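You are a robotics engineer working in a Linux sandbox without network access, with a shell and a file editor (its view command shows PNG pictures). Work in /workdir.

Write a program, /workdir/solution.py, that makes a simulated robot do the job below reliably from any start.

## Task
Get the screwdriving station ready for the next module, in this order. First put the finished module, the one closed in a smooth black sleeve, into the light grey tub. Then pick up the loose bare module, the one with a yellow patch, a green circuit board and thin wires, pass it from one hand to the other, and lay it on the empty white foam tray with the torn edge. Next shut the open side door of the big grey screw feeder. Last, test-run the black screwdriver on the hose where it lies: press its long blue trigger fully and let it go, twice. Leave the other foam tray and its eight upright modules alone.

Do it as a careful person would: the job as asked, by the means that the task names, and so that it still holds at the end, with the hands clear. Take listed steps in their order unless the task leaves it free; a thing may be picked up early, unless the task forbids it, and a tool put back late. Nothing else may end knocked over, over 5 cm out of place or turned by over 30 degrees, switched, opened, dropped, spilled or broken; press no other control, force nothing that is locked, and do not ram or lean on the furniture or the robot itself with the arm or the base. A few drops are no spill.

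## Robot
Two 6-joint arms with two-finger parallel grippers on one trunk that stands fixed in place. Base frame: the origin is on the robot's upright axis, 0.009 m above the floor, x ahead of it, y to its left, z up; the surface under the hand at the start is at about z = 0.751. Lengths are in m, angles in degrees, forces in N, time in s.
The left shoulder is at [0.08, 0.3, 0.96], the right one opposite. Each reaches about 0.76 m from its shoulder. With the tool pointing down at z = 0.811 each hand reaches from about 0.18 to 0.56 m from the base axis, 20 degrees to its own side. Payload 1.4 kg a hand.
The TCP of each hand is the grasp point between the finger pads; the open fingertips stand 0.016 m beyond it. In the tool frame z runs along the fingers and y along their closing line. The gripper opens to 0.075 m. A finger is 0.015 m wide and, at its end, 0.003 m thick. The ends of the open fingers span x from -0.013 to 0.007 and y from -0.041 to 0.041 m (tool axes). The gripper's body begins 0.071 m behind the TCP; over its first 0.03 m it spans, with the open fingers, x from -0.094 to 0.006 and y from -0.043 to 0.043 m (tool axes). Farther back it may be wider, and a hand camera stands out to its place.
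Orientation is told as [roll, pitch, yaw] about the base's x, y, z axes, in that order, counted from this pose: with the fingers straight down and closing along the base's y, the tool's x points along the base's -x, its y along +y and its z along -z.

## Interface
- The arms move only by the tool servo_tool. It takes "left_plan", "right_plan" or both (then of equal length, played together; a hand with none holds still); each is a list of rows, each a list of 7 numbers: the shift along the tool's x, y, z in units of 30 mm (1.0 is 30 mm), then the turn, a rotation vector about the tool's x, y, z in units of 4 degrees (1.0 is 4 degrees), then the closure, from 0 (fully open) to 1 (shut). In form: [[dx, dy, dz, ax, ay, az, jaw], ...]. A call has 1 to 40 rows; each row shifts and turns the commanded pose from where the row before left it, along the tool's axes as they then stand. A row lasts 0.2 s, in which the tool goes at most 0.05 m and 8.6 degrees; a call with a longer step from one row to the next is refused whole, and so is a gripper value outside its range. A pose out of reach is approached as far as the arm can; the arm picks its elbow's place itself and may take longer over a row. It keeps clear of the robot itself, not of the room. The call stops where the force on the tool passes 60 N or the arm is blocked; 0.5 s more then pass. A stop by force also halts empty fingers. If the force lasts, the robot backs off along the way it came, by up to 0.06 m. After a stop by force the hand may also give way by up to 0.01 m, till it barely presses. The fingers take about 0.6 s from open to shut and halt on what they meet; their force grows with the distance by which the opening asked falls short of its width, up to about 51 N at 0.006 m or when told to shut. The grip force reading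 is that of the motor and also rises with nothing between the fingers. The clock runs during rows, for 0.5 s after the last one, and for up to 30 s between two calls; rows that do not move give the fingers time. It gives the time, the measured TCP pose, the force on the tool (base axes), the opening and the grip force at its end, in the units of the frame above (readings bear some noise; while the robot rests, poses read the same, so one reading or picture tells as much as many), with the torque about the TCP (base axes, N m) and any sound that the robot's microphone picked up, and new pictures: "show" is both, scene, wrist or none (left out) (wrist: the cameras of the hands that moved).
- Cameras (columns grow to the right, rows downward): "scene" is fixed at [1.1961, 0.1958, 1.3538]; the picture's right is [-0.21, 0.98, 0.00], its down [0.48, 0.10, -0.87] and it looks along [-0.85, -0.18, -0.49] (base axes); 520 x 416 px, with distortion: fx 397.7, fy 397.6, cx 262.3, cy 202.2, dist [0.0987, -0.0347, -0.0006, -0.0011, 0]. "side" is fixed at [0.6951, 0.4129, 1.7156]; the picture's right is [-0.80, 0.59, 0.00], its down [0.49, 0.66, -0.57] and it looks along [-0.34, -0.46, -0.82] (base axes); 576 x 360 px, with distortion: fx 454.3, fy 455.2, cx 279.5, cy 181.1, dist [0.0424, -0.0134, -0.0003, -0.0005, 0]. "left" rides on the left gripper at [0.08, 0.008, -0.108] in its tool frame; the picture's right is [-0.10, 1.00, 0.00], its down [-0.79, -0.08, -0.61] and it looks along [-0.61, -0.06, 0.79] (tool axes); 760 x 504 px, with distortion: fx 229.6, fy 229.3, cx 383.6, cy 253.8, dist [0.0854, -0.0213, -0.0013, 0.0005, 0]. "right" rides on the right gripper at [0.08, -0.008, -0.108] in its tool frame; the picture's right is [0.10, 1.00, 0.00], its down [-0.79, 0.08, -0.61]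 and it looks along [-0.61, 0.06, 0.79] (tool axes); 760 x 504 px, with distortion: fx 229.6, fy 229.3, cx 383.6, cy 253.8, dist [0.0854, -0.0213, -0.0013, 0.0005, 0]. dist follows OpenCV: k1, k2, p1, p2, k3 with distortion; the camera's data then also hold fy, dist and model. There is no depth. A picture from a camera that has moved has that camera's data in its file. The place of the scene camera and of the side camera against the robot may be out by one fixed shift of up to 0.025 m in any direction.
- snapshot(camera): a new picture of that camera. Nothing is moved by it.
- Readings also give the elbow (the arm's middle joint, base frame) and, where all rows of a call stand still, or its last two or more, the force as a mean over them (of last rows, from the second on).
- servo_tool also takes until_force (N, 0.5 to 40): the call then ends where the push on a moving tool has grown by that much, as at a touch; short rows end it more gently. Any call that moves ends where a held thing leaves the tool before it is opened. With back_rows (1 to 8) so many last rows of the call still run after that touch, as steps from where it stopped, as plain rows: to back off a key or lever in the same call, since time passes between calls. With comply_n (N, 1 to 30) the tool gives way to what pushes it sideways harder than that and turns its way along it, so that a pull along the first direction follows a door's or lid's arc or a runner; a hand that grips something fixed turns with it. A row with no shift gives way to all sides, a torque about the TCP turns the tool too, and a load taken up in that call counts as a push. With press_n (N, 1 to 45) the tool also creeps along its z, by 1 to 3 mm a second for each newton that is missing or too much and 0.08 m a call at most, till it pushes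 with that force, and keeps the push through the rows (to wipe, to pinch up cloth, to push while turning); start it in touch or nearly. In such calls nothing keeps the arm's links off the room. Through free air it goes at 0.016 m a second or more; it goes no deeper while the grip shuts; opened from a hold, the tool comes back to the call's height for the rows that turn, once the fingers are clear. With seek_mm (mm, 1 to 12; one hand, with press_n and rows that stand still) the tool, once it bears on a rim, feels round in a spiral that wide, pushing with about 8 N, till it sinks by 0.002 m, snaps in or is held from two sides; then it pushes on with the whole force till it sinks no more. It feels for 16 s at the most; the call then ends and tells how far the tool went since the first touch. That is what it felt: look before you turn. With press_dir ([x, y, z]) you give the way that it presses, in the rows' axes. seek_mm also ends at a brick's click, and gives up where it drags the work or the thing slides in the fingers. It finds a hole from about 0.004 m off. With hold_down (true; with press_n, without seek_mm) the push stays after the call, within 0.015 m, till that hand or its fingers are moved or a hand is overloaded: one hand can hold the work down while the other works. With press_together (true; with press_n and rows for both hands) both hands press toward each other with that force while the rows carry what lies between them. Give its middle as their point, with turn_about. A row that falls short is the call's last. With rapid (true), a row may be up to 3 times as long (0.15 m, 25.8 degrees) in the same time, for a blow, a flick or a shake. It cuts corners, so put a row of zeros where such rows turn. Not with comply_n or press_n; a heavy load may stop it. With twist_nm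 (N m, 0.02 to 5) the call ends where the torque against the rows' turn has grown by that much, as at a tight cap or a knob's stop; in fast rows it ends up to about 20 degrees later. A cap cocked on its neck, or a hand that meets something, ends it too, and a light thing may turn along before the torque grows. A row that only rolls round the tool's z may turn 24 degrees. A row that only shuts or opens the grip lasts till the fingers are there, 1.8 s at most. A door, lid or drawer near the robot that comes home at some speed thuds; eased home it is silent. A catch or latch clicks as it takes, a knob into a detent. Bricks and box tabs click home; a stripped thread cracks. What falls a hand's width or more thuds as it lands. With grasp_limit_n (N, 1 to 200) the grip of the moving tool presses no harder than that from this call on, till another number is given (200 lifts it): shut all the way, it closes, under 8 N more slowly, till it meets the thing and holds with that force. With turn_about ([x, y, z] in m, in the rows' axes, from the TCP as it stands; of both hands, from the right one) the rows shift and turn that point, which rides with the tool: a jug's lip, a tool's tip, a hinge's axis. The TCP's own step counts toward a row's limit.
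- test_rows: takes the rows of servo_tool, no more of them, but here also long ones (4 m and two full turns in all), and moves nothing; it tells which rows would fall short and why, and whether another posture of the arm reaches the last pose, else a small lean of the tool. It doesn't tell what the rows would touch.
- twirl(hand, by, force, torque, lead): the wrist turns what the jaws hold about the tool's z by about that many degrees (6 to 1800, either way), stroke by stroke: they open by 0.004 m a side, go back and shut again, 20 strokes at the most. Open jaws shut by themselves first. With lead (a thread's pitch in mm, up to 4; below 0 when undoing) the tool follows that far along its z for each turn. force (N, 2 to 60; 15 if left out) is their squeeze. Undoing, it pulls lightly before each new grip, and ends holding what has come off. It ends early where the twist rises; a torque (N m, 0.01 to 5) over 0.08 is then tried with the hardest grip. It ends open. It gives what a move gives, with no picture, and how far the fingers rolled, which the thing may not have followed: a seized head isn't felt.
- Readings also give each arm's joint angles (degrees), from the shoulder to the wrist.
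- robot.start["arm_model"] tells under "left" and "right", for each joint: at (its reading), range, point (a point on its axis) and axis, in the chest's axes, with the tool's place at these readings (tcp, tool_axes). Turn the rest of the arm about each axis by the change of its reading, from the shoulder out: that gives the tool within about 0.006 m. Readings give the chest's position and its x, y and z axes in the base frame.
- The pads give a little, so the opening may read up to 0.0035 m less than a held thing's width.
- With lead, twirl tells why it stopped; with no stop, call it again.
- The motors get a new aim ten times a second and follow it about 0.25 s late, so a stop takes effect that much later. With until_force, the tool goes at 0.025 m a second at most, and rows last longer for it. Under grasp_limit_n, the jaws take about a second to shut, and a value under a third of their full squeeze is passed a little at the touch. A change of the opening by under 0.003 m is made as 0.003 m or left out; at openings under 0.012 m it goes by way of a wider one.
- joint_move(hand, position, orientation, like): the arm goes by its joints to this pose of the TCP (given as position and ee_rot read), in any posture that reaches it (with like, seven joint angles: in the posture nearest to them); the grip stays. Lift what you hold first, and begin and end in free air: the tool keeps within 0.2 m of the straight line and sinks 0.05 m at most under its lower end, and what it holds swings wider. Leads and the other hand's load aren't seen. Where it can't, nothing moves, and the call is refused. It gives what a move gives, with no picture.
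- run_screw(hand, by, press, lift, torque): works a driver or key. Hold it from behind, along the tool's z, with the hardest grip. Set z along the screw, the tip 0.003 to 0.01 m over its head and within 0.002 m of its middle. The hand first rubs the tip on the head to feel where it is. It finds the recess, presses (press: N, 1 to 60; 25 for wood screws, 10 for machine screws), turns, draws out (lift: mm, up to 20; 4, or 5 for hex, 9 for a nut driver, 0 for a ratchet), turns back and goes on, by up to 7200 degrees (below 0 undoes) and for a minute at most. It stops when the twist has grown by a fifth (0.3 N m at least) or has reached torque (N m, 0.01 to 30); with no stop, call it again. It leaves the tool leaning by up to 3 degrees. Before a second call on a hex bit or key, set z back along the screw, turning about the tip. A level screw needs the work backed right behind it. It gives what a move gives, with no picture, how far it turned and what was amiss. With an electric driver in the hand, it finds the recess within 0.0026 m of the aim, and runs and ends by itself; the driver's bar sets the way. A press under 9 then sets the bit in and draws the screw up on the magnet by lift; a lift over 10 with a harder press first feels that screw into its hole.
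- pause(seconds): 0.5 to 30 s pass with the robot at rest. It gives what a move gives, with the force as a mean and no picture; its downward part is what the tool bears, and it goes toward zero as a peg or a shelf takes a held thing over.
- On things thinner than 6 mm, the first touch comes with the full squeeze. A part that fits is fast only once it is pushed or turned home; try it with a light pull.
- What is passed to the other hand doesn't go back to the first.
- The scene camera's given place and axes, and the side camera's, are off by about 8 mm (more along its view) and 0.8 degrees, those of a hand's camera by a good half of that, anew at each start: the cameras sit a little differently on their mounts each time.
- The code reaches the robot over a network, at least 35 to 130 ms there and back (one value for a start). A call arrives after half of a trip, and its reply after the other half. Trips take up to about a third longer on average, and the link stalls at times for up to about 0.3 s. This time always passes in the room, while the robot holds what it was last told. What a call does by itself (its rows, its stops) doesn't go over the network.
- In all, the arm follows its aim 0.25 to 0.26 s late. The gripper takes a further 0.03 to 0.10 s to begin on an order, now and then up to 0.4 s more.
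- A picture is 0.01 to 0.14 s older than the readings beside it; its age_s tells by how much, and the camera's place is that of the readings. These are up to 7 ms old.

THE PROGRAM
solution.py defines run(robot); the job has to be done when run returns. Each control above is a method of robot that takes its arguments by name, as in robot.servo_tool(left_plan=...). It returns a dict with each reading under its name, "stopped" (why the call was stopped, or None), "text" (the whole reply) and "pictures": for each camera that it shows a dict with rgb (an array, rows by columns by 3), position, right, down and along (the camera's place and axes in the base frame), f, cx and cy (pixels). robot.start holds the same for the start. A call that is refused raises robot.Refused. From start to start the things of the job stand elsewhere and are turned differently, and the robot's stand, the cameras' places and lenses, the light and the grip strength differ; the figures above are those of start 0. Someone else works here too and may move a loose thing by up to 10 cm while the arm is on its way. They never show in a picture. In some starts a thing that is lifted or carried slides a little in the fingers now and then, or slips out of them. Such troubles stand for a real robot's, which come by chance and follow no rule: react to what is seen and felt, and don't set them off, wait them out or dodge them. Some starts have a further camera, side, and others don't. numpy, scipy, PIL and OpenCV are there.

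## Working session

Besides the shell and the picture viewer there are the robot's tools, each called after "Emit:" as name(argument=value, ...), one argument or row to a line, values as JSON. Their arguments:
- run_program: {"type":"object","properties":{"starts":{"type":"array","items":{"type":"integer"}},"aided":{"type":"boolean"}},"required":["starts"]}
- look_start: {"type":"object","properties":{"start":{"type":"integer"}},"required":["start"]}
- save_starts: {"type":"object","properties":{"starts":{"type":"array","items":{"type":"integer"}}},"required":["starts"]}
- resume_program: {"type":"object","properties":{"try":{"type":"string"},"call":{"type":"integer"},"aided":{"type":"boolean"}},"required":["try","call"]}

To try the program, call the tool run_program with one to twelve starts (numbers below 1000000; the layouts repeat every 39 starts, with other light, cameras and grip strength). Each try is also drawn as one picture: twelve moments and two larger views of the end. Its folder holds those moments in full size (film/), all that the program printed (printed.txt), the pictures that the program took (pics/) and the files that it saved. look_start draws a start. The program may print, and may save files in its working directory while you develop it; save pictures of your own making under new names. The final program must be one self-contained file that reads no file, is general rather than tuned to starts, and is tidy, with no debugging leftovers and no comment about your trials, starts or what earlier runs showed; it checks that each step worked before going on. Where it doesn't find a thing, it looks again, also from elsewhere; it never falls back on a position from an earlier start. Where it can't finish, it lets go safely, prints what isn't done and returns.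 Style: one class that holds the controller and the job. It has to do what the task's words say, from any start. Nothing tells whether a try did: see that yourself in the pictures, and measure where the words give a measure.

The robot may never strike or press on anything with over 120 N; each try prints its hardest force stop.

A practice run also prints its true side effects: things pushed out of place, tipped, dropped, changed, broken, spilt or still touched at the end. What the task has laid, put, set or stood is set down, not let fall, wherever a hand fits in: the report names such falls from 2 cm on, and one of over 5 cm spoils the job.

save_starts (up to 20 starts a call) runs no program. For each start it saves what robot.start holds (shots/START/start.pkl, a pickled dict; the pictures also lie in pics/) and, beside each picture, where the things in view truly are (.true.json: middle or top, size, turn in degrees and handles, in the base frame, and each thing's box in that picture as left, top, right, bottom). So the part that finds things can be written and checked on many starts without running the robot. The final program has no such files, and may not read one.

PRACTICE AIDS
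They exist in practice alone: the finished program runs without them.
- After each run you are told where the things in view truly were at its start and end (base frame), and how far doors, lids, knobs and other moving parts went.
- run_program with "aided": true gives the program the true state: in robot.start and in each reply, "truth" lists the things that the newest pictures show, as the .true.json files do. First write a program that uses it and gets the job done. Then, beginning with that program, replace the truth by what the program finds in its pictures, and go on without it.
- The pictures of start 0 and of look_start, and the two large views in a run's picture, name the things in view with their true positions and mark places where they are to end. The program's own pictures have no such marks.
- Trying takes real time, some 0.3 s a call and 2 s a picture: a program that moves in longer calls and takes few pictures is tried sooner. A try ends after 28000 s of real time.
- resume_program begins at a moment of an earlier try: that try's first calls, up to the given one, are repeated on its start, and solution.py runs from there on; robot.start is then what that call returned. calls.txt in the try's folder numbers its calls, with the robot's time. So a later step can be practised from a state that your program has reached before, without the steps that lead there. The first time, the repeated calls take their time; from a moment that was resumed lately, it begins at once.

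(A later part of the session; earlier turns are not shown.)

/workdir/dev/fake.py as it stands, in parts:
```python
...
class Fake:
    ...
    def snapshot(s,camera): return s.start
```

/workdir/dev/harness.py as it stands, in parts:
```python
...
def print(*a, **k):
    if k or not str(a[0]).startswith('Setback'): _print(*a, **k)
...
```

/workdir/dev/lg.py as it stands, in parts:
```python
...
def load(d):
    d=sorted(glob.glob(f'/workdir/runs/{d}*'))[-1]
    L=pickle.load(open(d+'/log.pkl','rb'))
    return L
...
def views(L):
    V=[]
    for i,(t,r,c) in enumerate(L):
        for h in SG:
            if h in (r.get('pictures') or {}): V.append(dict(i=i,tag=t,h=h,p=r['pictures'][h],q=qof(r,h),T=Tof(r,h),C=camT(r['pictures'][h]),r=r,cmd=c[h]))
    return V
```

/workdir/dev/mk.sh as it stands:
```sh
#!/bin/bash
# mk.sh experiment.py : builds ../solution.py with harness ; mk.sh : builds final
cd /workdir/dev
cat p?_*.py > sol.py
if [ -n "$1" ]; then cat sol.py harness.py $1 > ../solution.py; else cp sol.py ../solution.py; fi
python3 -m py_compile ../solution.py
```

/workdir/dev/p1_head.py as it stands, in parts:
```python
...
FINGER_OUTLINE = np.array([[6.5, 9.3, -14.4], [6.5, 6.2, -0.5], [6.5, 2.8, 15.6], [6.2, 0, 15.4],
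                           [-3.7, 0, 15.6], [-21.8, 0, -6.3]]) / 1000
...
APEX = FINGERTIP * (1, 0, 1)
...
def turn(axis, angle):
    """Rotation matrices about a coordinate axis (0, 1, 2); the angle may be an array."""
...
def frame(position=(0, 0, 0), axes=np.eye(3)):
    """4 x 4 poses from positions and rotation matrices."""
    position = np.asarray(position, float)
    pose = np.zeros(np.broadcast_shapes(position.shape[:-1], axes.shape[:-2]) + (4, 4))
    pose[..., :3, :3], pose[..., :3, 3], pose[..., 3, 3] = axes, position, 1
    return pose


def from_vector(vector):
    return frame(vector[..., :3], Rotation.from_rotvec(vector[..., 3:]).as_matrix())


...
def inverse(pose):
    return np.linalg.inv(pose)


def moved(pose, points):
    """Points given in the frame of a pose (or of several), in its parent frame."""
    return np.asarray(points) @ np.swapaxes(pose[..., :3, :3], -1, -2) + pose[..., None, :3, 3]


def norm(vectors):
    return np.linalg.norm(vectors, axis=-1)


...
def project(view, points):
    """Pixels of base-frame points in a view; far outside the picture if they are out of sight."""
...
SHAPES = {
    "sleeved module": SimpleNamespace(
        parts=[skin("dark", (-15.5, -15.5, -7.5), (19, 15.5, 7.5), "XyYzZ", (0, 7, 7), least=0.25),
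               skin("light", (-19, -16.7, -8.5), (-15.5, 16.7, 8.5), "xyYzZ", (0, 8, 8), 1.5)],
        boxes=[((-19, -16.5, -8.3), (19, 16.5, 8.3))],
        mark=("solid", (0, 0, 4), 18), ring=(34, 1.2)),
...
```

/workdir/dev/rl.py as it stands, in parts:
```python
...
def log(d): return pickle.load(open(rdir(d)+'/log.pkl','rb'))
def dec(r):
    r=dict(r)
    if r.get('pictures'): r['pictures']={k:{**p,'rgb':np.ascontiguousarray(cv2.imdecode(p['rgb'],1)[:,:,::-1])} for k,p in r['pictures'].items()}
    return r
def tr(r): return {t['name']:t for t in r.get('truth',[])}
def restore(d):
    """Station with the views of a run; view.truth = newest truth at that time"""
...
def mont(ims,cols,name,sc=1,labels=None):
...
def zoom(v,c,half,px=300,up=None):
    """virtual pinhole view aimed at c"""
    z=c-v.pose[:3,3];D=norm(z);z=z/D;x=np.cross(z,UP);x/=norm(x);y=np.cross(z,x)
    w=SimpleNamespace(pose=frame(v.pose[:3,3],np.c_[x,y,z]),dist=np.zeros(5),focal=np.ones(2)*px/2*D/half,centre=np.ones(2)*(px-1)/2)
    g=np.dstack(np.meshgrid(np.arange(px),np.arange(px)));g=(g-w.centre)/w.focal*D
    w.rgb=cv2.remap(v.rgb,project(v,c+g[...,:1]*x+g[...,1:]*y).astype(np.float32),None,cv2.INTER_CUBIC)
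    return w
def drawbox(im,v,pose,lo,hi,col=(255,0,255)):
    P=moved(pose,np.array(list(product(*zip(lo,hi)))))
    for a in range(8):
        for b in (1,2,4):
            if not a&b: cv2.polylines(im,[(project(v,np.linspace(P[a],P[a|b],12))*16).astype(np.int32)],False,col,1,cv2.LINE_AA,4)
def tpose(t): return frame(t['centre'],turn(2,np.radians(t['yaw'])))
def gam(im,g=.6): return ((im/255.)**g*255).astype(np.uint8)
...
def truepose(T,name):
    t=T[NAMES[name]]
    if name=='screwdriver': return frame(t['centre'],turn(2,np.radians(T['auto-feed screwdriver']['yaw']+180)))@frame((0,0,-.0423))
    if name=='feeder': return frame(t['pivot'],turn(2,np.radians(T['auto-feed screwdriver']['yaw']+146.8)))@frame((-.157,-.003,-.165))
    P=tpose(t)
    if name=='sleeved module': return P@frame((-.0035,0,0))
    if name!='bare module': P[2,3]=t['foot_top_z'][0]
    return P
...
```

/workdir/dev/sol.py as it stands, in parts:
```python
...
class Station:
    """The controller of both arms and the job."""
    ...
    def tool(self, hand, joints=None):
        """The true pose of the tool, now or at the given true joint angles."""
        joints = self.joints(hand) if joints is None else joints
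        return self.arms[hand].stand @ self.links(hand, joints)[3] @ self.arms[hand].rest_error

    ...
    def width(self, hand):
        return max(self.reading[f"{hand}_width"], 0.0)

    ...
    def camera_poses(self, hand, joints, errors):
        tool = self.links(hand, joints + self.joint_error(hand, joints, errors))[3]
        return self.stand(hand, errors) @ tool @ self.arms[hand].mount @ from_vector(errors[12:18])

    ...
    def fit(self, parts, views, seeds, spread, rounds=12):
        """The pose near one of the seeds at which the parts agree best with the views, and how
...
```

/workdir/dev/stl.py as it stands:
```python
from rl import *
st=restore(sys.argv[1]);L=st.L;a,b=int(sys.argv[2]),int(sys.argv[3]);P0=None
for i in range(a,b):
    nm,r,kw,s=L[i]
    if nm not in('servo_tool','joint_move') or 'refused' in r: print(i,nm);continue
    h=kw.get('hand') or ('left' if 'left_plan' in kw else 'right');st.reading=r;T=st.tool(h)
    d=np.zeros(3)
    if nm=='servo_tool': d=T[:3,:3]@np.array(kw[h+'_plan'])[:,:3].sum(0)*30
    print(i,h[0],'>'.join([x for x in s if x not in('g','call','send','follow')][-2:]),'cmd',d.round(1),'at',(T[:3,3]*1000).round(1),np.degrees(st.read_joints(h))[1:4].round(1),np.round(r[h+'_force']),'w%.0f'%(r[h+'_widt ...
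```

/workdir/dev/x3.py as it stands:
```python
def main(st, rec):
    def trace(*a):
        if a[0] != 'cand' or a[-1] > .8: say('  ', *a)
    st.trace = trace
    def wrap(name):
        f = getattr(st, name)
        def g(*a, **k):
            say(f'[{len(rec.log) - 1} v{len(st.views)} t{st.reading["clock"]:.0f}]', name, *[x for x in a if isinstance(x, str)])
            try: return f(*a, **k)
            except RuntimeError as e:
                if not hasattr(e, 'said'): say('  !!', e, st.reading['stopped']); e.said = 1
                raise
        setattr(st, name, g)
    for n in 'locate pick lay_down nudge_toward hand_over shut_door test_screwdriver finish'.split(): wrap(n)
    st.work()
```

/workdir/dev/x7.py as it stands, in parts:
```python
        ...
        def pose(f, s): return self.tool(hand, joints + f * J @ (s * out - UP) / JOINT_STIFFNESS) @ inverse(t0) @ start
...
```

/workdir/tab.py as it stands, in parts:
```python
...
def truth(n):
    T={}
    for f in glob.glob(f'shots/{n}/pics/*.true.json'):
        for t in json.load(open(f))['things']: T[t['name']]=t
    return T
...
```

```bash
cd /workdir/dev; python3 stl.py 027_start84 61 75; python3 stl.py 027_start84 105 116; cat > t84.py <<'E'
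from rl import *
st=restore('027_start84');L=st.L
for i in list(range(62,75))+list(range(105,116)):
    nm,r,kw,s=L[i]
    T=tr(r).get('electronics module')
    if T: 
        st.reading=r if 'right_width' in r else st.reading
        P=tpose(T);tl=st.tool('right')
        print(i,nm,np.round(T['centre'],4),T['yaw'],'apex in module',(moved(inverse(P)@tl,[APEX])[0]*1000).round(1), 'w',st.width('right'))
print(st.bench,[ (k,v) for k,v in tr(L[0][1])['electronics module'].items()])
ims=[]
for k in (21,22,32,33):
    v=st.views[k];P=truepose(v.truth,'bare module');w=zoom(v,P[:3,3],.06,450);im=gam(w.rgb)
    for lo,hi in SHAPES['bare module'].boxes: drawbox(im,w,P,np.array(lo)/1000,np.array(hi)/1000)
    ims.append(im)
mont(ims,2,'o')
E
python3 t84.py
```

```text
61 snapshot
62 l park>go cmd [-204.7  267.3  109.1] at [214.5 473.9 977. ] [  2.8 102.1  79. ] [-1. -2. -3.] w48
63 r go_alone>go cmd [-346.4  477.7 -161.9] at [305.3  94.7 819.4] [ 28.1 120.2 -13.4] [-1. -2.  3.] w42
64 snapshot
65 r reach_down>slide cmd [  4.1   0.8 -22.2] at [307.1  96.3 794.3] [ 32.7 120.2 -17.7] [-0. -3.  2.] w22
66 r reach_down>settle cmd [-1.   1.2  1.8] at [305.8  97.5 795.1] [ 32.6 120.2 -17.7] [-1. -3.  2.] w22
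67 r reach_down>slide cmd [  1.8  -2.2 -26.9] at [310.  101.2 782.3] [ 35.6 120.6 -22.8] [-1. -1.  5.] w22
68 r reach_down>settle cmd [-2.3 -2.8 -8. ] at [310.6 101.7 781.6] [ 35.9 121.6 -25.4] [-1. -1.  7.] w22
69 r reach_down>settle cmd [-3.3 -2.7 -7.6] at [309.7 101.7 780.6] [ 36.2 122.7 -27.9] [-2. -4.  9.] w22
70 r reach_down>settle cmd [-2.6 -2.6 -6.7] at [310.3 101.4 780. ] [ 36.5 123.7 -30.4] [-5. -5. 12.] w22
71 r reach_down>settle cmd [-3.  -2.4 -6.3] at [309.6 101.7 779.3] [ 36.9 124.6 -32.8] [-3. -6. 12.] w22
72 r back_off>slide cmd [15.6 19.3 85.6] at [309.5 100.9 817.2] [ 29.6 124.  -24.7] [ 1.  1. -5.] w22
73 r go_alone>go cmd [-4.3 -5.5 -1.3] at [305.4  96.3 814.4] [ 29.2 119.7 -13.7] [-1. -1. -2.] w42
74 snapshot
105 snapshot
106 l park>go cmd [-331.1  -46.2   88.8] at [213.2 476.1 975.8] [  2.6 102.5  78.4] [-2. -3. -2.] w48
107 r go_alone>go cmd [-271.1  430.8 -153.8] at [339.9  35.4 818.4] [ 23.4 128.9 -18.9] [-3. -5.  2.] w42
108 snapshot
109 r reach_down>slide cmd [  1.5  -4.7 -24.8] at [342.4  37.5 797.6] [ 27.8 129.3 -24.1] [2. 1. 1.] w24
110 r reach_down>slide cmd [  1.4   0.3 -24. ] at [347.1  41.4 782.4] [ 31.8 129.7 -30.3] [-2. -2.  6.] w24
111 r reach_down>settle cmd [-2.8 -4.5 -7.8] at [347.2  40.4 781.7] [ 32.1 131.1 -33.4] [-2. -2.  8.] w24
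112 r reach_down>settle cmd [-2.6 -3.8 -7.2] at [346.9  40.  780.6] [ 32.6 132.5 -36.8] [-4. -2.  9.] w24
113 r reach_down>settle cmd [-2.3 -3.4 -6.4] at [347.   40.1 780.5] [ 33.  133.5 -39.5] [-5. -4. 12.] w24
114 r reach_down>settle cmd [-2.3 -3.4 -6.4] at [346.9  40.1 779.3] [ 33.7 134.5 -42.5] [-5. -4. 14.] w24
115 r back_off>slide cmd [14.4 23.2 83.9] at [347.9  42.7 820.1] [ 25.2 133.7 -33.7] [ 1.  2. -2.] w24
62 servo_tool [0.32  0.088 0.768] -147.0 apex in module [396.9 411.  189. ] w 0.075
63 servo_tool [0.32  0.088 0.768] -147.0 apex in module [  1.3 -14.8  35.8] w 0.042
64 snapshot [0.32  0.088 0.768] -147.0 apex in module [  1.3 -14.8  35.8] w 0.042
65 servo_tool [0.32  0.088 0.768] -147.0 apex in module [ -1.  -15.1  10.7] w 0.022
66 servo_tool [0.32  0.088 0.768] -147.0 apex in module [ -0.6 -16.7  11.5] w 0.022
67 servo_tool [0.323 0.091 0.768] -147.0 apex in module [ -2.5 -16.8  -1. ] w 0.022
68 servo_tool [0.324 0.092 0.768] -147.0 apex in module [ -2.2 -16.7  -1.6] w 0.022
69 servo_tool [0.324 0.092 0.768] -147.0 apex in module [ -1.8 -17.1  -2.4] w 0.0221
70 servo_tool [0.324 0.092 0.768] -147.0 apex in module [ -2.4 -16.6  -2.8] w 0.0221
71 servo_tool [0.324 0.092 0.768] -147.0 apex in module [ -2.3 -17.2  -3.3] w 0.0221
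72 servo_tool [0.324 0.092 0.768] -148.0 apex in module [ -1.5 -16.6  34.6] w 0.022
73 servo_tool [0.324 0.092 0.768] -148.0 apex in module [  6.2 -14.6  30.8] w 0.042
74 snapshot [0.324 0.092 0.768] -148.0 apex in module [  6.2 -14.6  30.8] w 0.042
105 snapshot [0.358 0.031 0.768] -128.0 apex in module [-26.3 -80.2  30.8] w 0.042
106 servo_tool [0.358 0.031 0.768] -128.0 apex in module [483.4 192.4 192.1] w 0.0486
107 servo_tool [0.358 0.031 0.768] -128.0 apex in module [  0.3 -17.2  34.8] w 0.0416
108 snapshot [0.358 0.031 0.768] -128.0 apex in module [  0.3 -17.2  34.8] w 0.0416
109 servo_tool [0.358 0.031 0.768] -128.0 apex in module [ -3.  -16.5  14. ] w 0.0237
110 servo_tool [0.362 0.035 0.768] -128.0 apex in module [ -3.9 -15.8  -0.9] w 0.0237
111 servo_tool [0.362 0.035 0.768] -128.0 apex in module [ -3.5 -15.1  -1.4] w 0.0237
112 servo_tool [0.362 0.035 0.768] -128.0 apex in module [ -3.4 -15.1  -2.3] w 0.0235
113 servo_tool [0.362 0.035 0.768] -128.0 apex in module [ -3.8 -15.1  -2.1] w 0.0235
114 servo_tool [0.362 0.036 0.768] -127.0 apex in module [ -3.6 -14.4  -3.1] w 0.0235
115 servo_tool [0.364 0.037 0.768] -127.0 apex in module [ -4.4 -16.2  37.7] w 0.0237
0.756745541705622 [('name', 'electronics module'), ('centre', [0.32, 0.088, 0.768]), ('size', [0.062, 0.035, 0.018]), ('yaw', -147.0), ('tilt', 0), ('foot_top_z', [0.759, 0.776])]
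```

View /workdir/v/o.png

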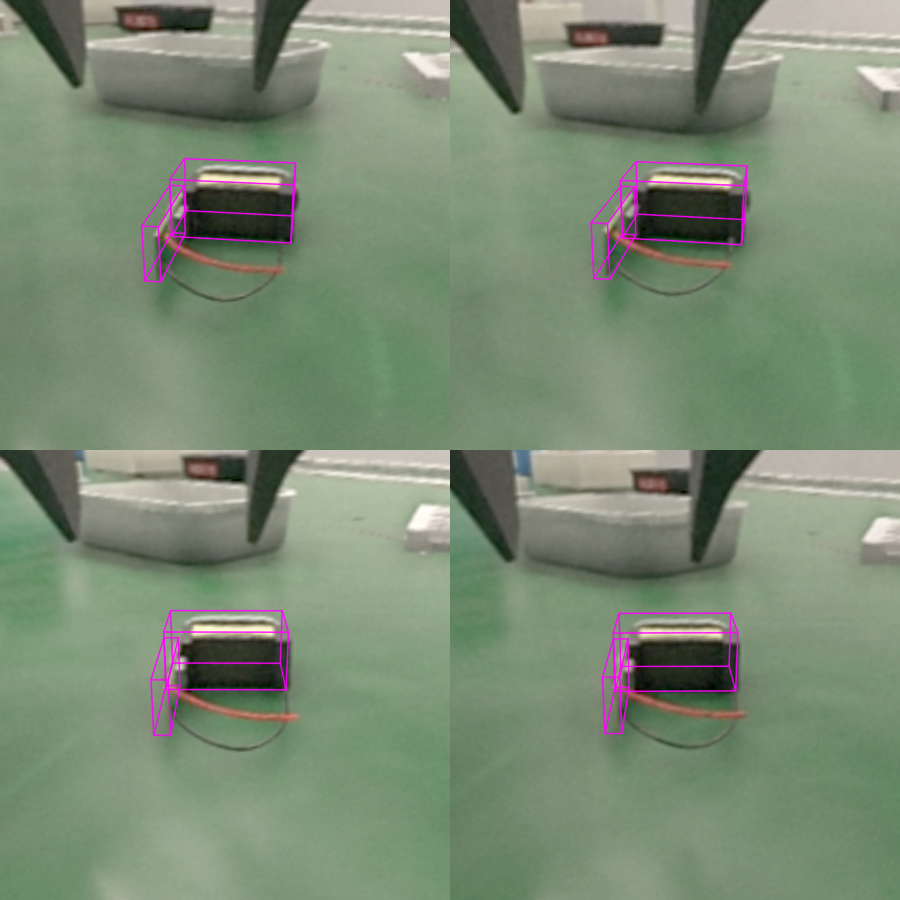

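```bash
cd /workdir/dev && cat > pcb.py <<'E'
from rl import *
for d in sys.argv[1:]:
  for D in sorted(glob.glob(f'/workdir/runs/{d}')):
    if not os.path.exists(D+'/state.pkl'): continue
    L=pickle.load(open(D+'/log.pkl','rb'));S=pickle.load(open(D+'/state.pkl','rb'))
    st=Station(SimpleNamespace(start=dec(L[0][1]),Refused=KeyError));st.arms,st.bench=S['arms'],S['bench']
    for a in st.arms.values(): a.rest_error=np.eye(4)
    T={};out=[];seq=[]
    for i,(n,r,kw,s) in enumerate(L):
        T.update(tr(r))
        if n=='servo_tool' and 'reach_down' in s and 'take_to_give' in s+['take_to_give']:
            h='left' if 'left_plan' in kw else 'right';st.reading=r
            if r[h+'_width']<.03:
                t=T['electronics module'];P=tpose(t);tl=st.tool(h);ap=moved(tl,[APEX])[0]
                a=moved(inverse(P),[ap])[0]*1000
                seq.append(f"{i}{h[0]} ({a[0]:.0f},{a[1]:.0f},h{(ap[2]-st.bench)*1000:.0f}) F{r[h+'_force'][2]:.0f}")
    t=T['electronics module']
    print(os.path.basename(D),t['size'],'dz %.1f'%((st.bench-tr(L[0][1])['pass tub']['foot_top_z'][0])*1000),' '.join(seq[:7]))
E
python3 pcb.py '027*' '026*' '025*'
cat > t84.py <<'E'
from rl import *
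ims=[]
for d in ('027_start84','027_start81'):
  st=restore(d)
  C=[]
  for k,v in enumerate(st.views[:31]):
    t=v.truth['electronics module'];c=np.array(t['centre']);p=project(v,c).astype(int)
    if 40<p[0]<720 and 40<p[1]<480 and v.free[p[1],p[0]] and c[2]<.79: C.append((norm(c-v.pose[:3,3]),k))
  for _,k in sorted(C)[:8][-6:] if '84' in d else sorted(C)[:3]:
    v=st.views[k];P=truepose(v.truth,'bare module');w=zoom(v,P[:3,3],.045,400);ims.append(gam(w.rgb))
mont(ims,3,'o')
E
python3 t84.py
```

```text
027_start78 [0.062, 0.035, 0.018] dz 1.9 63l (8,-15,h25) F1 64l (8,-15,h1) F4
027_start80 [0.062, 0.035, 0.018] dz -2.0 60l (-4,-14,h24) F2 61l (-4,-14,h0) F3
027_start81 [0.062, 0.035, 0.018] dz 0.9 62r (3,-20,h25) F2 63r (4,-22,h24) F1 64r (5,-24,h10) F5 65r (6,-22,h3) F2 66r (5,-21,h1) F4
027_start82 [0.062, 0.035, 0.018] dz 3.6 68l (2,-13,h26) F2 69l (2,-12,h25) F2 70l (3,-13,h2) F2 71l (3,-12,h-0) F3
027_start83 [0.062, 0.035, 0.018] dz 0.4 98r (-1,-19,h25) F3 99r (1,-18,h1) F2 100r (1,-18,h1) F5 101r (0,-18,h1) F7 102r (0,-19,h1) F7
027_start84 [0.062, 0.035, 0.018] dz -2.3 65r (-1,-15,h22) F2 66r (-1,-17,h22) F2 67r (-3,-17,h10) F5 68r (-2,-17,h9) F7 69r (-2,-17,h8) F9 70r (-3,-17,h8) F12 71r (-2,-17,h8) F12
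027_start85 [0.062, 0.035, 0.018] dz -0.7 59l (1,-19,h25) F1 60l (1,-18,h1) F4
027_start87 [0.062, 0.035, 0.018] dz 2.5 82r (-3,-23,h23) F2 83r (-3,-21,h24) F1 84r (-3,-20,h2) F2 85r (-4,-20,h0) F2
026_start25 [0.062, 0.035, 0.018] dz -0.6 62l (-1,-14,h26) F1 63l (-0,-14,h4) F2 64l (-1,-14,h2) F2 65l (-1,-13,h1) F3
026_start30 [0.062, 0.035, 0.018] dz -4.1 61r (1,-13,h24) F4 62r (2,-11,h2) F6
026_start32 [0.062, 0.035, 0.018] dz -5.0 92r (4,-14,h24) F1 93r (4,-14,h2) F2 94r (4,-14,h1) F2 95r (3,-14,h2) F3
026_start33 [0.062, 0.035, 0.018] dz -0.6 63l (-0,-12,h27) F2 64l (-0,-13,h2) F3 65l (-1,-14,h2) F3 66l (-1,-14,h2) F3 67l (-1,-14,h2) F5 68l (-0,-14,h1) F6
026_start34 [0.062, 0.035, 0.018] dz 1.7 61r (2,-19,h26) F1 62r (1,-22,h0) F2 63r (0,-21,h0) F2 64r (1,-19,h2) F2
026_start36 [0.062, 0.035, 0.018] dz -1.8 65r (-1,-19,h28) F0 66r (-1,-20,h26) F1 67r (-1,-20,h24) F1 68r (-0,-19,h2) F2 69r (-1,-18,h1) F2
026_start37 [0.062, 0.035, 0.018] dz -1.1 62r (2,-15,h26) F1 63r (3,-15,h4) F2 64r (3,-15,h3) F2 65r (3,-15,h2) F5 66r (3,-15,h2) F5 67r (3,-15,h2) F5
026_start38 [0.062, 0.035, 0.018] dz 1.5 62l (-2,-14,h23) F2 63l (-3,-14,h23) F1 64l (-2,-14,h0) F2
025_start24 [0.062, 0.035, 0.018] dz 0.1 62l (1,-21,h25) F3 63l (1,-19,h2) F1 64l (2,-20,h0) F3
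025_start25 [0.062, 0.035, 0.018] dz 2.8 
025_start26 [0.062, 0.035, 0.018] dz 3.9 62r (-4,-17,h28) F1 63r (-5,-16,h26) F2 64r (-5,-21,h18) F0 65r (-5,-21,h19) F-1 66r (-5,-21,h21) F-0 67r (-5,-19,h2) F-0 68r (-4,-17,h1) F2
025_start27 [0.062, 0.035, 0.018] dz -2.6 64r (3,-17,h25) F2 65r (2,-17,h1) F3
025_start28 [0.062, 0.035, 0.018] dz -0.7 64r (-3,-15,h27) F1 65r (-0,-16,h25) F1 66r (-1,-16,h4) F2 67r (-1,-15,h1) F5
025_start30 [0.062, 0.035, 0.018] dz -4.5 256r (-1,-12,h24) F2 257r (0,-13,h1) F3
025_start32 [0.062, 0.035, 0.018] dz -5.4 74l (-4,-17,h46) F2 75l (-4,-17,h46) F1
025_start35 [0.062, 0.035, 0.018] dz -0.2 98r (2,-16,h26) F4 99r (2,-17,h24) F2 100r (3,-19,h0) F2 101r (2,-17,h1) F1
```

View /workdir/v/o.png

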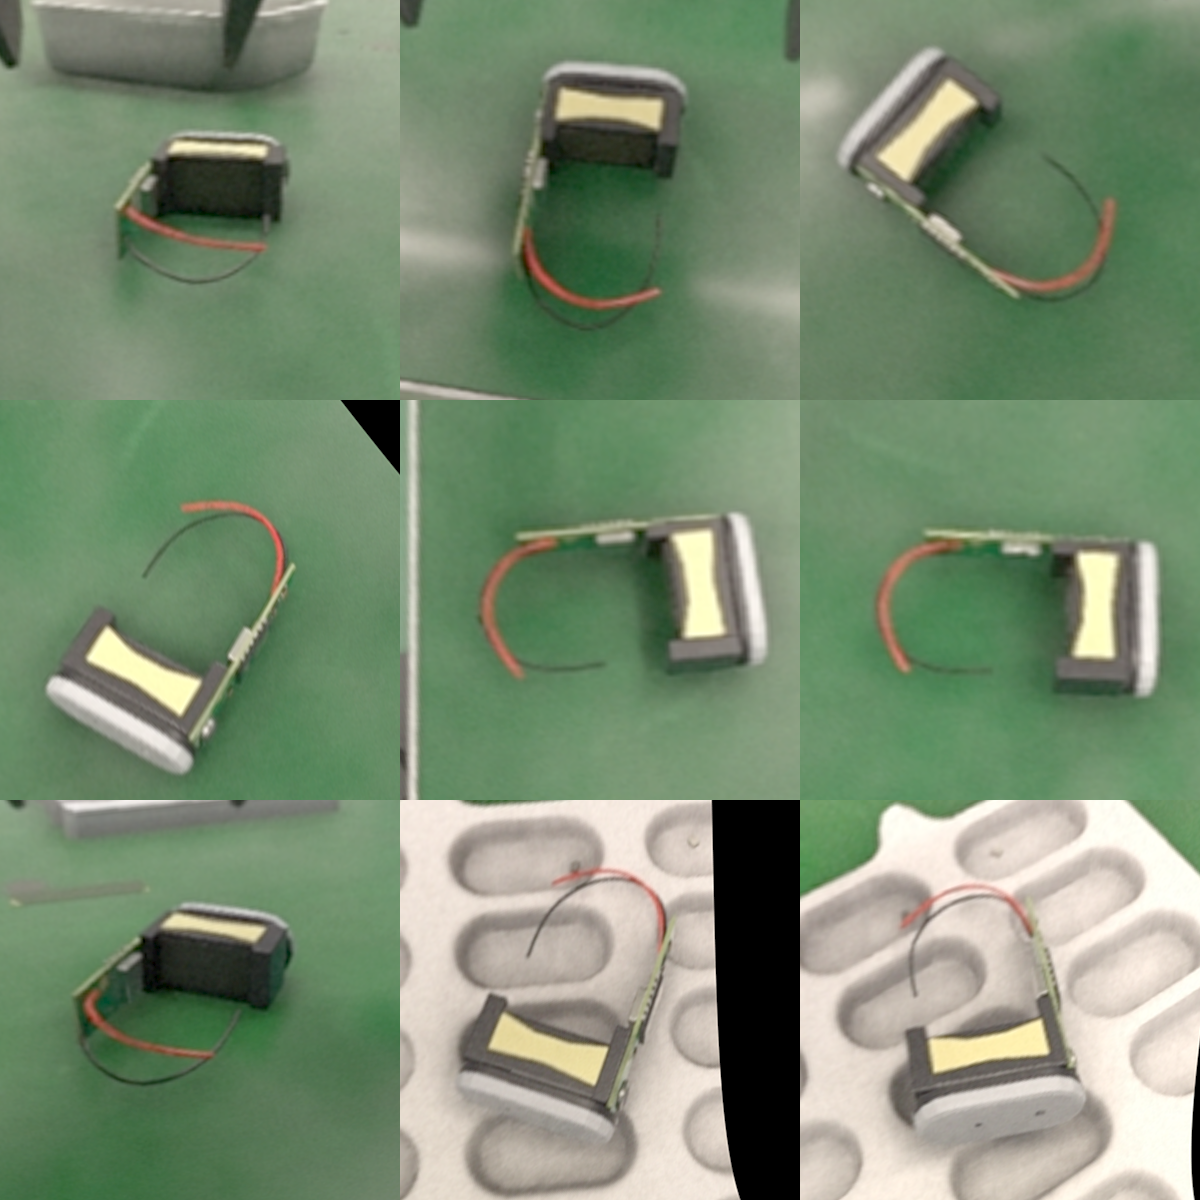

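```bash
cd /workdir/runs && grep -H "in hand" 02[3-7]*/say.txt | sed 's/\/say.txt: *in hand//' | awk '{print}' | cut -c1-110 | awk 'NR%2==0'; cd ../dev; cat > t84.py <<'E'
from rl import *
st=restore('027_start84');L=st.L
print(np.degrees(st.arms['right'].errors[:12]).round(1),(st.arms['right'].errors[12:15]*1000).round(1),np.degrees(st.arms['right'].errors[15:18]).round(2), st.arms['right'].fingertips is not None)
print(np.degrees(st.arms['left'].errors[:12]).round(1),(st.arms['left'].errors[12:15]*1000).round(1),np.degrees(st.arms['left'].errors[15:18]).round(2))
for k,v in enumerate(st.views):
    P=truepose(v.truth,'bare module');p=project(v,P[:3,3]).astype(int)
    if not(40<p[0]<720 and 40<p[1]<480 and v.free[p[1],p[0]]): continue
    P0=P.copy();P0[2,3]=st.bench+.0087
    Q,s=st.fit(SHAPES['bare module'].parts,[v],P0[None],(.008,.008,0,0,0,.05),20)
    model=st.camera_poses(v.hand,v.joints,st.arms[v.hand].errors)
    nm=sum(len(m[0]) for kk,m in st.matches.items() if k in kk)
    print(k,v.hand[0],v.call,'d%.0f'%(norm(P[:3,3]-v.pose[:3,3])*1000),'h%.0f'%((v.pose[2,3]-st.bench)*1000),((moved(Q,[(-.02,0,0)])-moved(P0,[(-.02,0,0)]))[0,:2]*1000).round(1),round(s,2),'res',((v.pose-model)[:3,3]*1000).round(1),nm)
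E
python3 t84.py
```

```text
023_start13 0.9 [ 0.0005  0.0016 -0.0021  0.111   0.0169  0.0242]
023_start14 0.88 [ 0.0007  0.0008 -0.0005 -0.037   0.0379 -0.0464]
023_start15 0.83 [ 0.0027  0.0006 -0.0009  0.0598 -0.0192 -0.0208]
023_start16 0.72 [-0.0011  0.0007 -0.0017 -0.024   0.1446 -0.0412]
023_start17 0.82 [0.0002 0.0017 0.0009 0.1712 0.0768 0.0708]
023_start18 0.88 [ 0.0005  0.0027 -0.0012  0.14   -0.0067  0.0204]
023_start21 0.86 [-0.0007  0.0022 -0.0003  0.1657  0.0494  0.0418]
023_start23 0.86 [0.0001 0.0006 0.0001 0.0376 0.0057 0.0004]
025_start24 0.82 [ 0.0004  0.0002  0.      0.0155  0.0657 -0.0022]
025_start26 0.89 [ 0.0016 -0.0007 -0.0018  0.0555  0.0706 -0.0084]
025_start27 0.84 [-0.0011  0.003  -0.0013  0.1755  0.1253  0.0555]
025_start28 0.92 [ 0.0011  0.0031 -0.001   0.2095 -0.0615  0.0678]
025_start28 0.85 [ 0.0004  0.0018  0.0005  0.2083 -0.0657  0.0789]
025_start30 0.92 [ 0.0034  0.0008  0.0013  0.0398 -0.0466 -0.0194]
025_start35 0.82 [ 0.0008  0.0018  0.0011  0.1583 -0.0318  0.0814]
026_start25 0.76 [-0.0015  0.0005  0.0003 -0.0143  0.0872 -0.038 ]
026_start30 0.93 [ 0.003   0.0011  0.0001  0.087   0.0228 -0.0131]
026_start32 0.83 [-0.0024  0.0002  0.0005  0.1118  0.0464  0.0168]
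026_start33 0.87 [ 0.0003  0.0006 -0.0019  0.073   0.0483 -0.0285]
026_start34 0.87 [-0.0003  0.0004 -0.0014  0.0722  0.0611  0.019 ]
026_start36 0.85 [-0.0016  0.0022  0.0002  0.1326  0.0585  0.0594]
026_start37 0.84 [ 0.0003  0.0041 -0.0023  0.1433 -0.0126  0.0421]
026_start38 0.84 [-0.0021  0.0008 -0.0006  0.005   0.0855 -0.0065]
027_start78 0.81 [-0.0027  0.0014 -0.0002  0.0299  0.1029 -0.0419]
027_start80 0.82 [ 0.0012 -0.0009  0.0005 -0.0372  0.0517 -0.0535]
027_start81 0.88 [-0.0018  0.0026 -0.0008  0.0984  0.0157 -0.0236]
027_start82 0.83 [-0.0008 -0.0005  0.0001 -0.099   0.081  -0.07  ]
027_start83 0.89 [ 0.0019  0.0011  0.0013  0.1155 -0.0099  0.0449]
027_start85 0.79 [-0.0018  0.0005 -0.0003 -0.0119  0.0882 -0.0532]
027_start86 0.93 [ 0.0029  0.0012  0.0009  0.1439 -0.0193  0.0469]
027_start87 0.93 [-0.0025  0.0018  0.0009  0.0547 -0.0105  0.0245]
027_start88 0.83 [ 0.0003  0.0024 -0.0002  0.0195  0.0245  0.0556]
[ 0.1 -0.3  0.5 -1.7  1.3 -1.1  0.   0.5  0.3  0.6  0.5  0. ] [-5.9 -4.2 -7.5] [-0.17 -0.19  0.2 ] True
[ 0.  -0.   0.2 -3.3 -1.2 -3.2  0.   0.8  0.4  0.3  0.3  0. ] [-0.5  5.9 11.4] [-0.34  0.19 -0.02]
1 r 8 d468 h356 [3.2 4.1] 0.76 res [-0.   0.1 -0.1] 1963
2 r 10 d359 h264 [3.1 3.9] 0.7 res [0.5 0.8 0. ] 1090
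3 r 12 d404 h344 [2.8 2.9] 0.8 res [-0.2  0.   0.2] 1953
4 r 14 d296 h275 [2.4 3.3] 0.81 res [-0.3 -0.1  0.4] 1207
5 r 16 d327 h316 [2.9 2.8] 0.81 res [ 0.  -1.5  0.5] 1411
6 r 18 d290 h262 [4.  1.9] 0.77 res [0.3 0.4 0.4] 715
7 l 21 d369 h301 [2.4 2.1] 0.83 res [ 0.1 -0.2 -0.2] 1928
8 l 23 d478 h351 [2.8 1.1] 0.92 res [0.1 0.5 0. ] 1350
11 l 29 d258 h235 [2.8 1.8] 0.89 res [ 0.4 -0.7 -0. ] 912
21 r 64 d159 h72 [4.2 1.6] 0.41 res [ 0.2  0.  -0.7] 243
22 r 74 d161 h68 [4.7 5.6] 0.3 res [ 0.5  0.6 -0.2] 180
23 r 77 d201 h208 [4.4 1.4] 0.84 res [ 0.7 -0.6 -0.4] 529
24 r 79 d204 h200 [3.2 1.7] 0.95 res [ 0.  -0.4  0. ] 674
25 r 81 d108 h70 [4.1 4.3] 0.62 res [-0.5  0.  -0.1] 133
26 r 83 d208 h189 [2.6 1.7] 0.94 res [-0.  -0.   0.5] 470
28 r 87 d205 h208 [4.4 1.8] 0.89 res [ 0.1 -0.1  0.1] 443
29 r 89 d168 h156 [3.7 1.6] 0.86 res [ 0.1  0.2 -0. ] 371
30 r 102 d206 h206 [1.7 2.9] 0.91 res [-0.1  0.8  0.1] 467
31 l 105 d198 h205 [3.2 1.3] 0.95 res [-0.2 -0.4  0.1] 627
32 r 108 d160 h72 [4.1 2.9] 0.42 res [ 0.5 -0.1 -0.4] 366
33 r 117 d165 h69 [1.9 4.4] 0.34 res [0.2 0.1 0.7] 241
34 r 119 d196 h179 [2.5 2.7] 0.71 res [ 0.8  0.2 -0.4] 391
35 r 121 d200 h208 [2.  1.8] 0.95 res [-0.5 -0.2 -0.8] 446
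36 r 123 d160 h72 [3.5 4. ] 0.4 res [-1.1 -0.6 -0.3] 353
37 r 132 d163 h73 [2.8 3.3] 0.42 res [-0.2 -0.5  0.2] 318
38 r 134 d205 h207 [2.4 2.1] 0.85 res [0.  0.5 0.1] 420
39 l 137 d197 h200 [2.  1.7] 0.94 res [-0.1  0.2 -0.1] 444
40 r 140 d161 h73 [4.4 2.8] 0.47 res [-0.2 -0.9 -0.2] 294
41 r 150 d165 h74 [2.6 3.7] 0.42 res [-0.1 -0.2  0.2] 232
```

```bash
cd /workdir/dev; cat > t84.py <<'E'
from rl import *
st=restore('027_start84');L=st.L
ims=[]
for k in (2,21,22,29):
    v=st.views[k];arm=st.arms[v.hand];own=SimpleNamespace(**{**vars(v),'pose':arm.mount@from_vector(arm.errors[12:18])})
    im=cv2.resize(gam(v.rgb),None,fx=3,fy=3,interpolation=cv2.INTER_CUBIC)
    for s in(-1,1):
        p=project(own,(FINGER_OUTLINE+(0,v.width/2,0))*(1,s,1))
        cv2.polylines(im,[((p*3+1)*16).astype(np.int32)],False,(255,0,255),1,cv2.LINE_AA,4)
    ims.append(im[500:1100,850:1450])
mont(ims,2,'o')
for i in range(60,152):
    nm,r,kw,s=L[i]
    t=tr(r).get('electronics module')
    if t and 'reach_down' in s and nm=='servo_tool' and 'settle' not in s: print(i,t['centre'],t['yaw'],t['tilt'],np.round(r['right_force']),np.round(r['right_torque'],2))
for i in range(66,72): print(np.round(L[i][1]['right_force'],1),np.round(L[i][1]['right_torque'],2),L[i][1]['right_ee_rot'])
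E
python3 t84.py
```

```text
62 [0.32, 0.088, 0.768] -147.0 0 [-1.  3. -2.] [-0.04  0.03  0.04]
63 [0.32, 0.088, 0.768] -147.0 0 [-1. -2.  3.] [-0.03  0.07 -0.04]
65 [0.32, 0.088, 0.768] -147.0 0 [-0. -3.  2.] [-0.06  0.02 -0.03]
67 [0.323, 0.091, 0.768] -147.0 0 [-1. -1.  5.] [-0.04  0.04  0.  ]
73 [0.324, 0.092, 0.768] -148.0 0 [-1. -1. -2.] [ 0.03 -0.06 -0.03]
80 [0.284, 0.054, 0.768] -178.0 0 [ 2.  4. -1.] [-0.04  0.15  0.02]
88 [0.284, 0.054, 0.768] -178.0 0 [ 3.  4. -1.] [-0.04 -0.02  0.07]
90 [0.284, 0.054, 0.768] -178.0 0 [-1.  1.  1.] [-0.06 -0.01 -0.06]
92 [0.284, 0.054, 0.768] -178.0 0 [-0. -0.  1.] [-0.02  0.05 -0.01]
106 [0.358, 0.031, 0.768] -128.0 0 [-2.  3. -3.] [-0.03 -0.04  0.03]
107 [0.358, 0.031, 0.768] -128.0 0 [-3. -5.  2.] [-0.04  0.02 -0.07]
109 [0.358, 0.031, 0.768] -128.0 0 [2. 1. 1.] [-0.05  0.06  0.04]
110 [0.362, 0.035, 0.768] -128.0 0 [-2. -2.  6.] [-0.02  0.   -0.08]
116 [0.364, 0.037, 0.768] -127.0 0 [-0. -1. -3.] [ 0.08 -0.06  0.05]
122 [0.364, 0.037, 0.768] -127.0 0 [2. 3. 0.] [-0.05  0.1  -0.13]
124 [0.364, 0.037, 0.768] -127.0 0 [-2. -3.  4.] [0.08 0.01 0.08]
125 [0.367, 0.041, 0.768] -127.0 0 [-2. -2.  6.] [-0.07 -0.07 -0.07]
131 [0.369, 0.043, 0.768] -127.0 0 [-2. -3.  1.] [ 0.01 -0.1   0.02]
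138 [0.369, 0.043, 0.768] -127.0 0 [-1.  3. -2.] [-0.05 -0.02  0.04]
139 [0.369, 0.043, 0.768] -127.0 0 [-4. -4.  1.] [-0.03  0.03 -0.06]
141 [0.369, 0.043, 0.768] -127.0 0 [0. 2. 4.] [-0.07  0.08 -0.01]
143 [0.373, 0.047, 0.768] -127.0 0 [-3. -3.  6.] [-0.05 -0.09 -0.02]
149 [0.373, 0.047, 0.768] -126.0 0 [-1. -5.  0.] [ 0.05 -0.04  0.07]
[-1.3 -3.3  1.5] [ 0.02  0.03 -0.01] [2.7, -46.4, 39.1]
[-0.6 -0.8  4.9] [-0.04  0.04  0.  ] [3.1, -48.1, 38.6]
[-1.1 -1.4  7. ] [-0.05 -0.08 -0.05] [3.6, -49.3, 38.1]
[-1.6 -3.9  8.8] [-0.11 -0.07 -0.07] [3.5, -50.6, 37.9]
[-5.1 -4.7 11.7] [-0.07 -0.13 -0.09] [3.8, -51.8, 37.4]
[-3.3 -5.8 12.1] [-0.07 -0.17 -0.09] [3.7, -53.1, 37.1]
```

View /workdir/v/o.png

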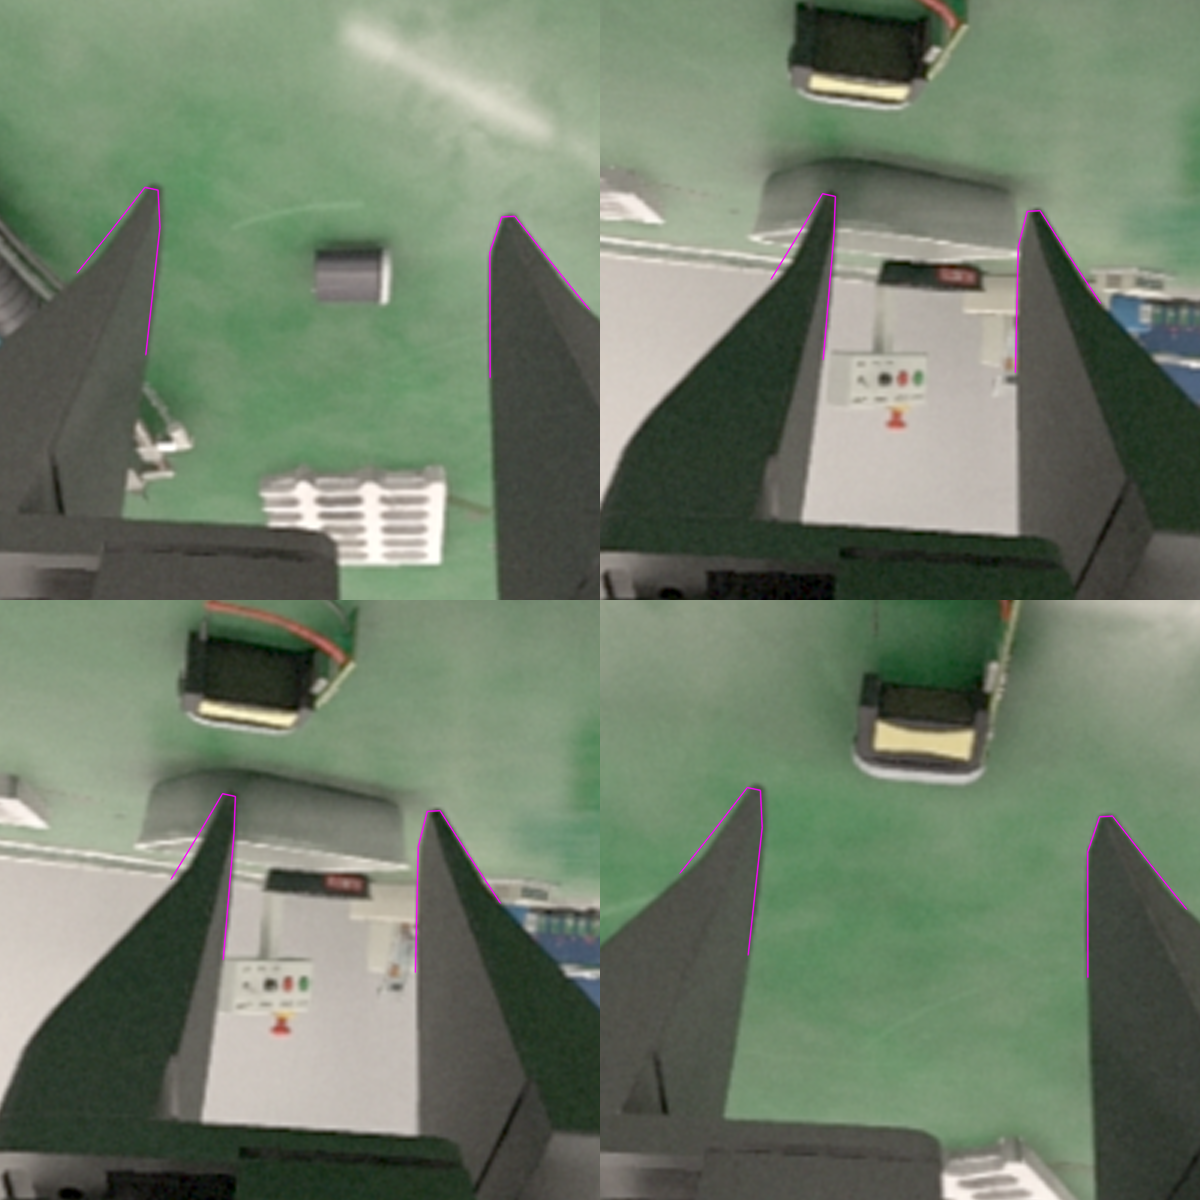

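```bash
cd /workdir; cat > solution.py <<'E'
import cv2, numpy as np
def run(robot):
    for c in ('right','scene'):
        r=robot.snapshot(camera=c)
        cv2.imwrite(f'stuck_{c}.png',np.asarray(r['pictures'][c]['rgb'])[:,:,2::-1])
E
sed -n 64,70p runs/027_start84/calls.txt
```

```text
64 123.5 s snapshot
65 134.3 s servo_tool
66 135.3 s servo_tool
67 136.8 s servo_tool
68 137.8 s servo_tool
69 138.7 s servo_tool
70 139.7 s servo_tool
```

Emit:
resume_program(
  try="027_start84",
  call=68,
  aided=true,
)

```text
start 84: the program ran to its end; ended at 138 s after 2 calls; force stops 0; side effects: module is still touched; picture: runs/028_start84/film.png
truly, at the start (base frame, m): sleeved module middle [0.437, -0.017, 0.767], turned -61.0 degrees; pass tub middle [0.479, 0.243, 0.777], turned 100.0 degrees; electronics module middle [0.32, 0.088, 0.768], turned -147.0 degrees; torn foam tray middle [0.675, 0.124, 0.766], turned -58.0 degrees; separator door middle [0.705, -0.126, 0.973], turned to 33.0 degrees (shut 0.0, open 110.0); screwdriver trigger middle [0.522, -0.181, 0.801], turned to -0.0 degrees (shut 0.0, open 3.0); screwdriver direction switch middle [0.472, -0.216, 0.799], slid to -0.004 (shut -0.004, open 0.004); clear screw tube middle [0.583, -0.178, 0.822]; screwdriver hose bundle middle [0.597, -0.294, 0.766]; auto-feed screwdriver middle [0.564, -0.131, 0.781], turned -141.0 degrees; tape strip middle [0.624, 0.196, 0.759], turned -92.0 degrees; round sticker middle [0.672, 0.259, 0.759], turned -21.0 degrees; feeder power switch middle [0.661, -0.298, 1.074], turned to 24.0 degrees (shut -24.0, open 24.0); vibration dial middle [0.689, -0.228, 1.067], turned to 0.0 degrees (shut -110.0, open 110.0); counter reset button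 middle [0.73, -0.287, 1.06], slid to -0.0 (shut 0.0, open 0.002); screw feeder middle [0.793, -0.276, 0.909], turned -175.0 degrees
truly, at the end (base frame, m): sleeved module middle [0.481, 0.242, 0.772], turned 21.0 degrees; pass tub middle [0.479, 0.243, 0.777], turned 100.0 degrees; electronics module middle [0.324, 0.092, 0.768], turned -147.0 degrees; torn foam tray middle [0.675, 0.124, 0.766], turned -58.0 degrees; separator door middle [0.705, -0.126, 0.973], turned to 33.0 degrees (shut 0.0, open 110.0); screwdriver trigger middle [0.522, -0.181, 0.801], turned to -0.0 degrees (shut 0.0, open 3.0); tape strip middle [0.624, 0.196, 0.759], turned -92.0 degrees; auto-feed screwdriver middle [0.564, -0.131, 0.781], turned -141.0 degrees; screwdriver direction switch middle [0.472, -0.216, 0.799], slid to -0.004 (shut -0.004, open 0.004); clear screw tube middle [0.583, -0.178, 0.822]; round sticker middle [0.672, 0.259, 0.759], turned -21.0 degrees
truly, parts that move: separator door turns from 0 (shut) to 110 (open) degrees: 33 at the start, 33 to 33 on the way, 33 at the end; screwdriver trigger turns from 0 (shut) to 3 (open) degrees: -0 at the start, -0 to -0 on the way, -0 at the end; screwdriver direction switch slides from -4 (shut) to 4 (open) mm: -4 at the start, -4 to -4 on the way, -4 at the end; feeder power switch turns from -24 (shut) to 24 (open) degrees: 24 at the start, 24 to 24 on the way, 24 at the end; vibration dial turns from -110 (shut) to 110 (open) degrees: 0 at the start, 0 to 0 on the way, 0 at the end; counter reset button slides from 0 (shut) to 2 (open) mm: -0 at the start, -0 to -0 on the way, -0 at the end; manual feed button slides from 0 (shut) to 2 (open) mm: -0 at the start, -0 to -0 on the way, -0 at the end; change bit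 button slides from 0 (shut) to 2 (open) mm: -0 at the start, -0 to -0 on the way, -0 at the end
```

```bash
cd /workdir/dev; ./mk.sh x3.py; cat > t84.py <<'E'
from rl import *
st=restore('027_start84');L=st.L
v=st.views[21];arm=st.arms['right'];st.reading=L[68][1]
model=st.camera_poses('right',v.joints,arm.errors);cam=arm.mount@from_vector(arm.errors[12:18]);arm.rest_error=cam@inverse(model)@v.pose@inverse(cam)
v.rgb=cv2.imread('/workdir/runs/028_start84/stuck_right.png')[:,:,::-1].copy();v.pose=st.tool('right')@cam
P=frame((.324+.003,.092+.0025,st.bench+.0087),turn(2,np.radians(-147)))
w=zoom(v,P[:3,3],.04,600);im=gam(w.rgb);im2=im.copy()
for lo,hi in SHAPES['bare module'].boxes: drawbox(im2,w,P,np.array(lo)/1000,np.array(hi)/1000)
sc=cv2.imread('/workdir/runs/028_start84/stuck_scene.png')[:,:,::-1]
mont([im,im2],2,'o')
for s in(-1,1): print((moved(inverse(P)@st.tool('right'),(FINGER_OUTLINE+(0,.011,0))*(1,s,1))*1000).round(1))
E
python3 t84.py
```

```text
[[21.7  7.2 19.1]
 [11.5  2.6 10.3]
 [-0.3 -2.6  0.1]
 [ 0.1 -5.4  0.5]
 [-6.3 -6.1  8. ]
 [-1.  -5.1 35.9]]
[[ 27.3 -33.   19.5]
 [ 16.2 -31.5  10.7]
 [  3.5 -29.9   0.4]
 [  3.  -27.1   0.7]
 [ -3.4 -27.9   8.2]
 [  1.9 -26.9  36.1]]
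```

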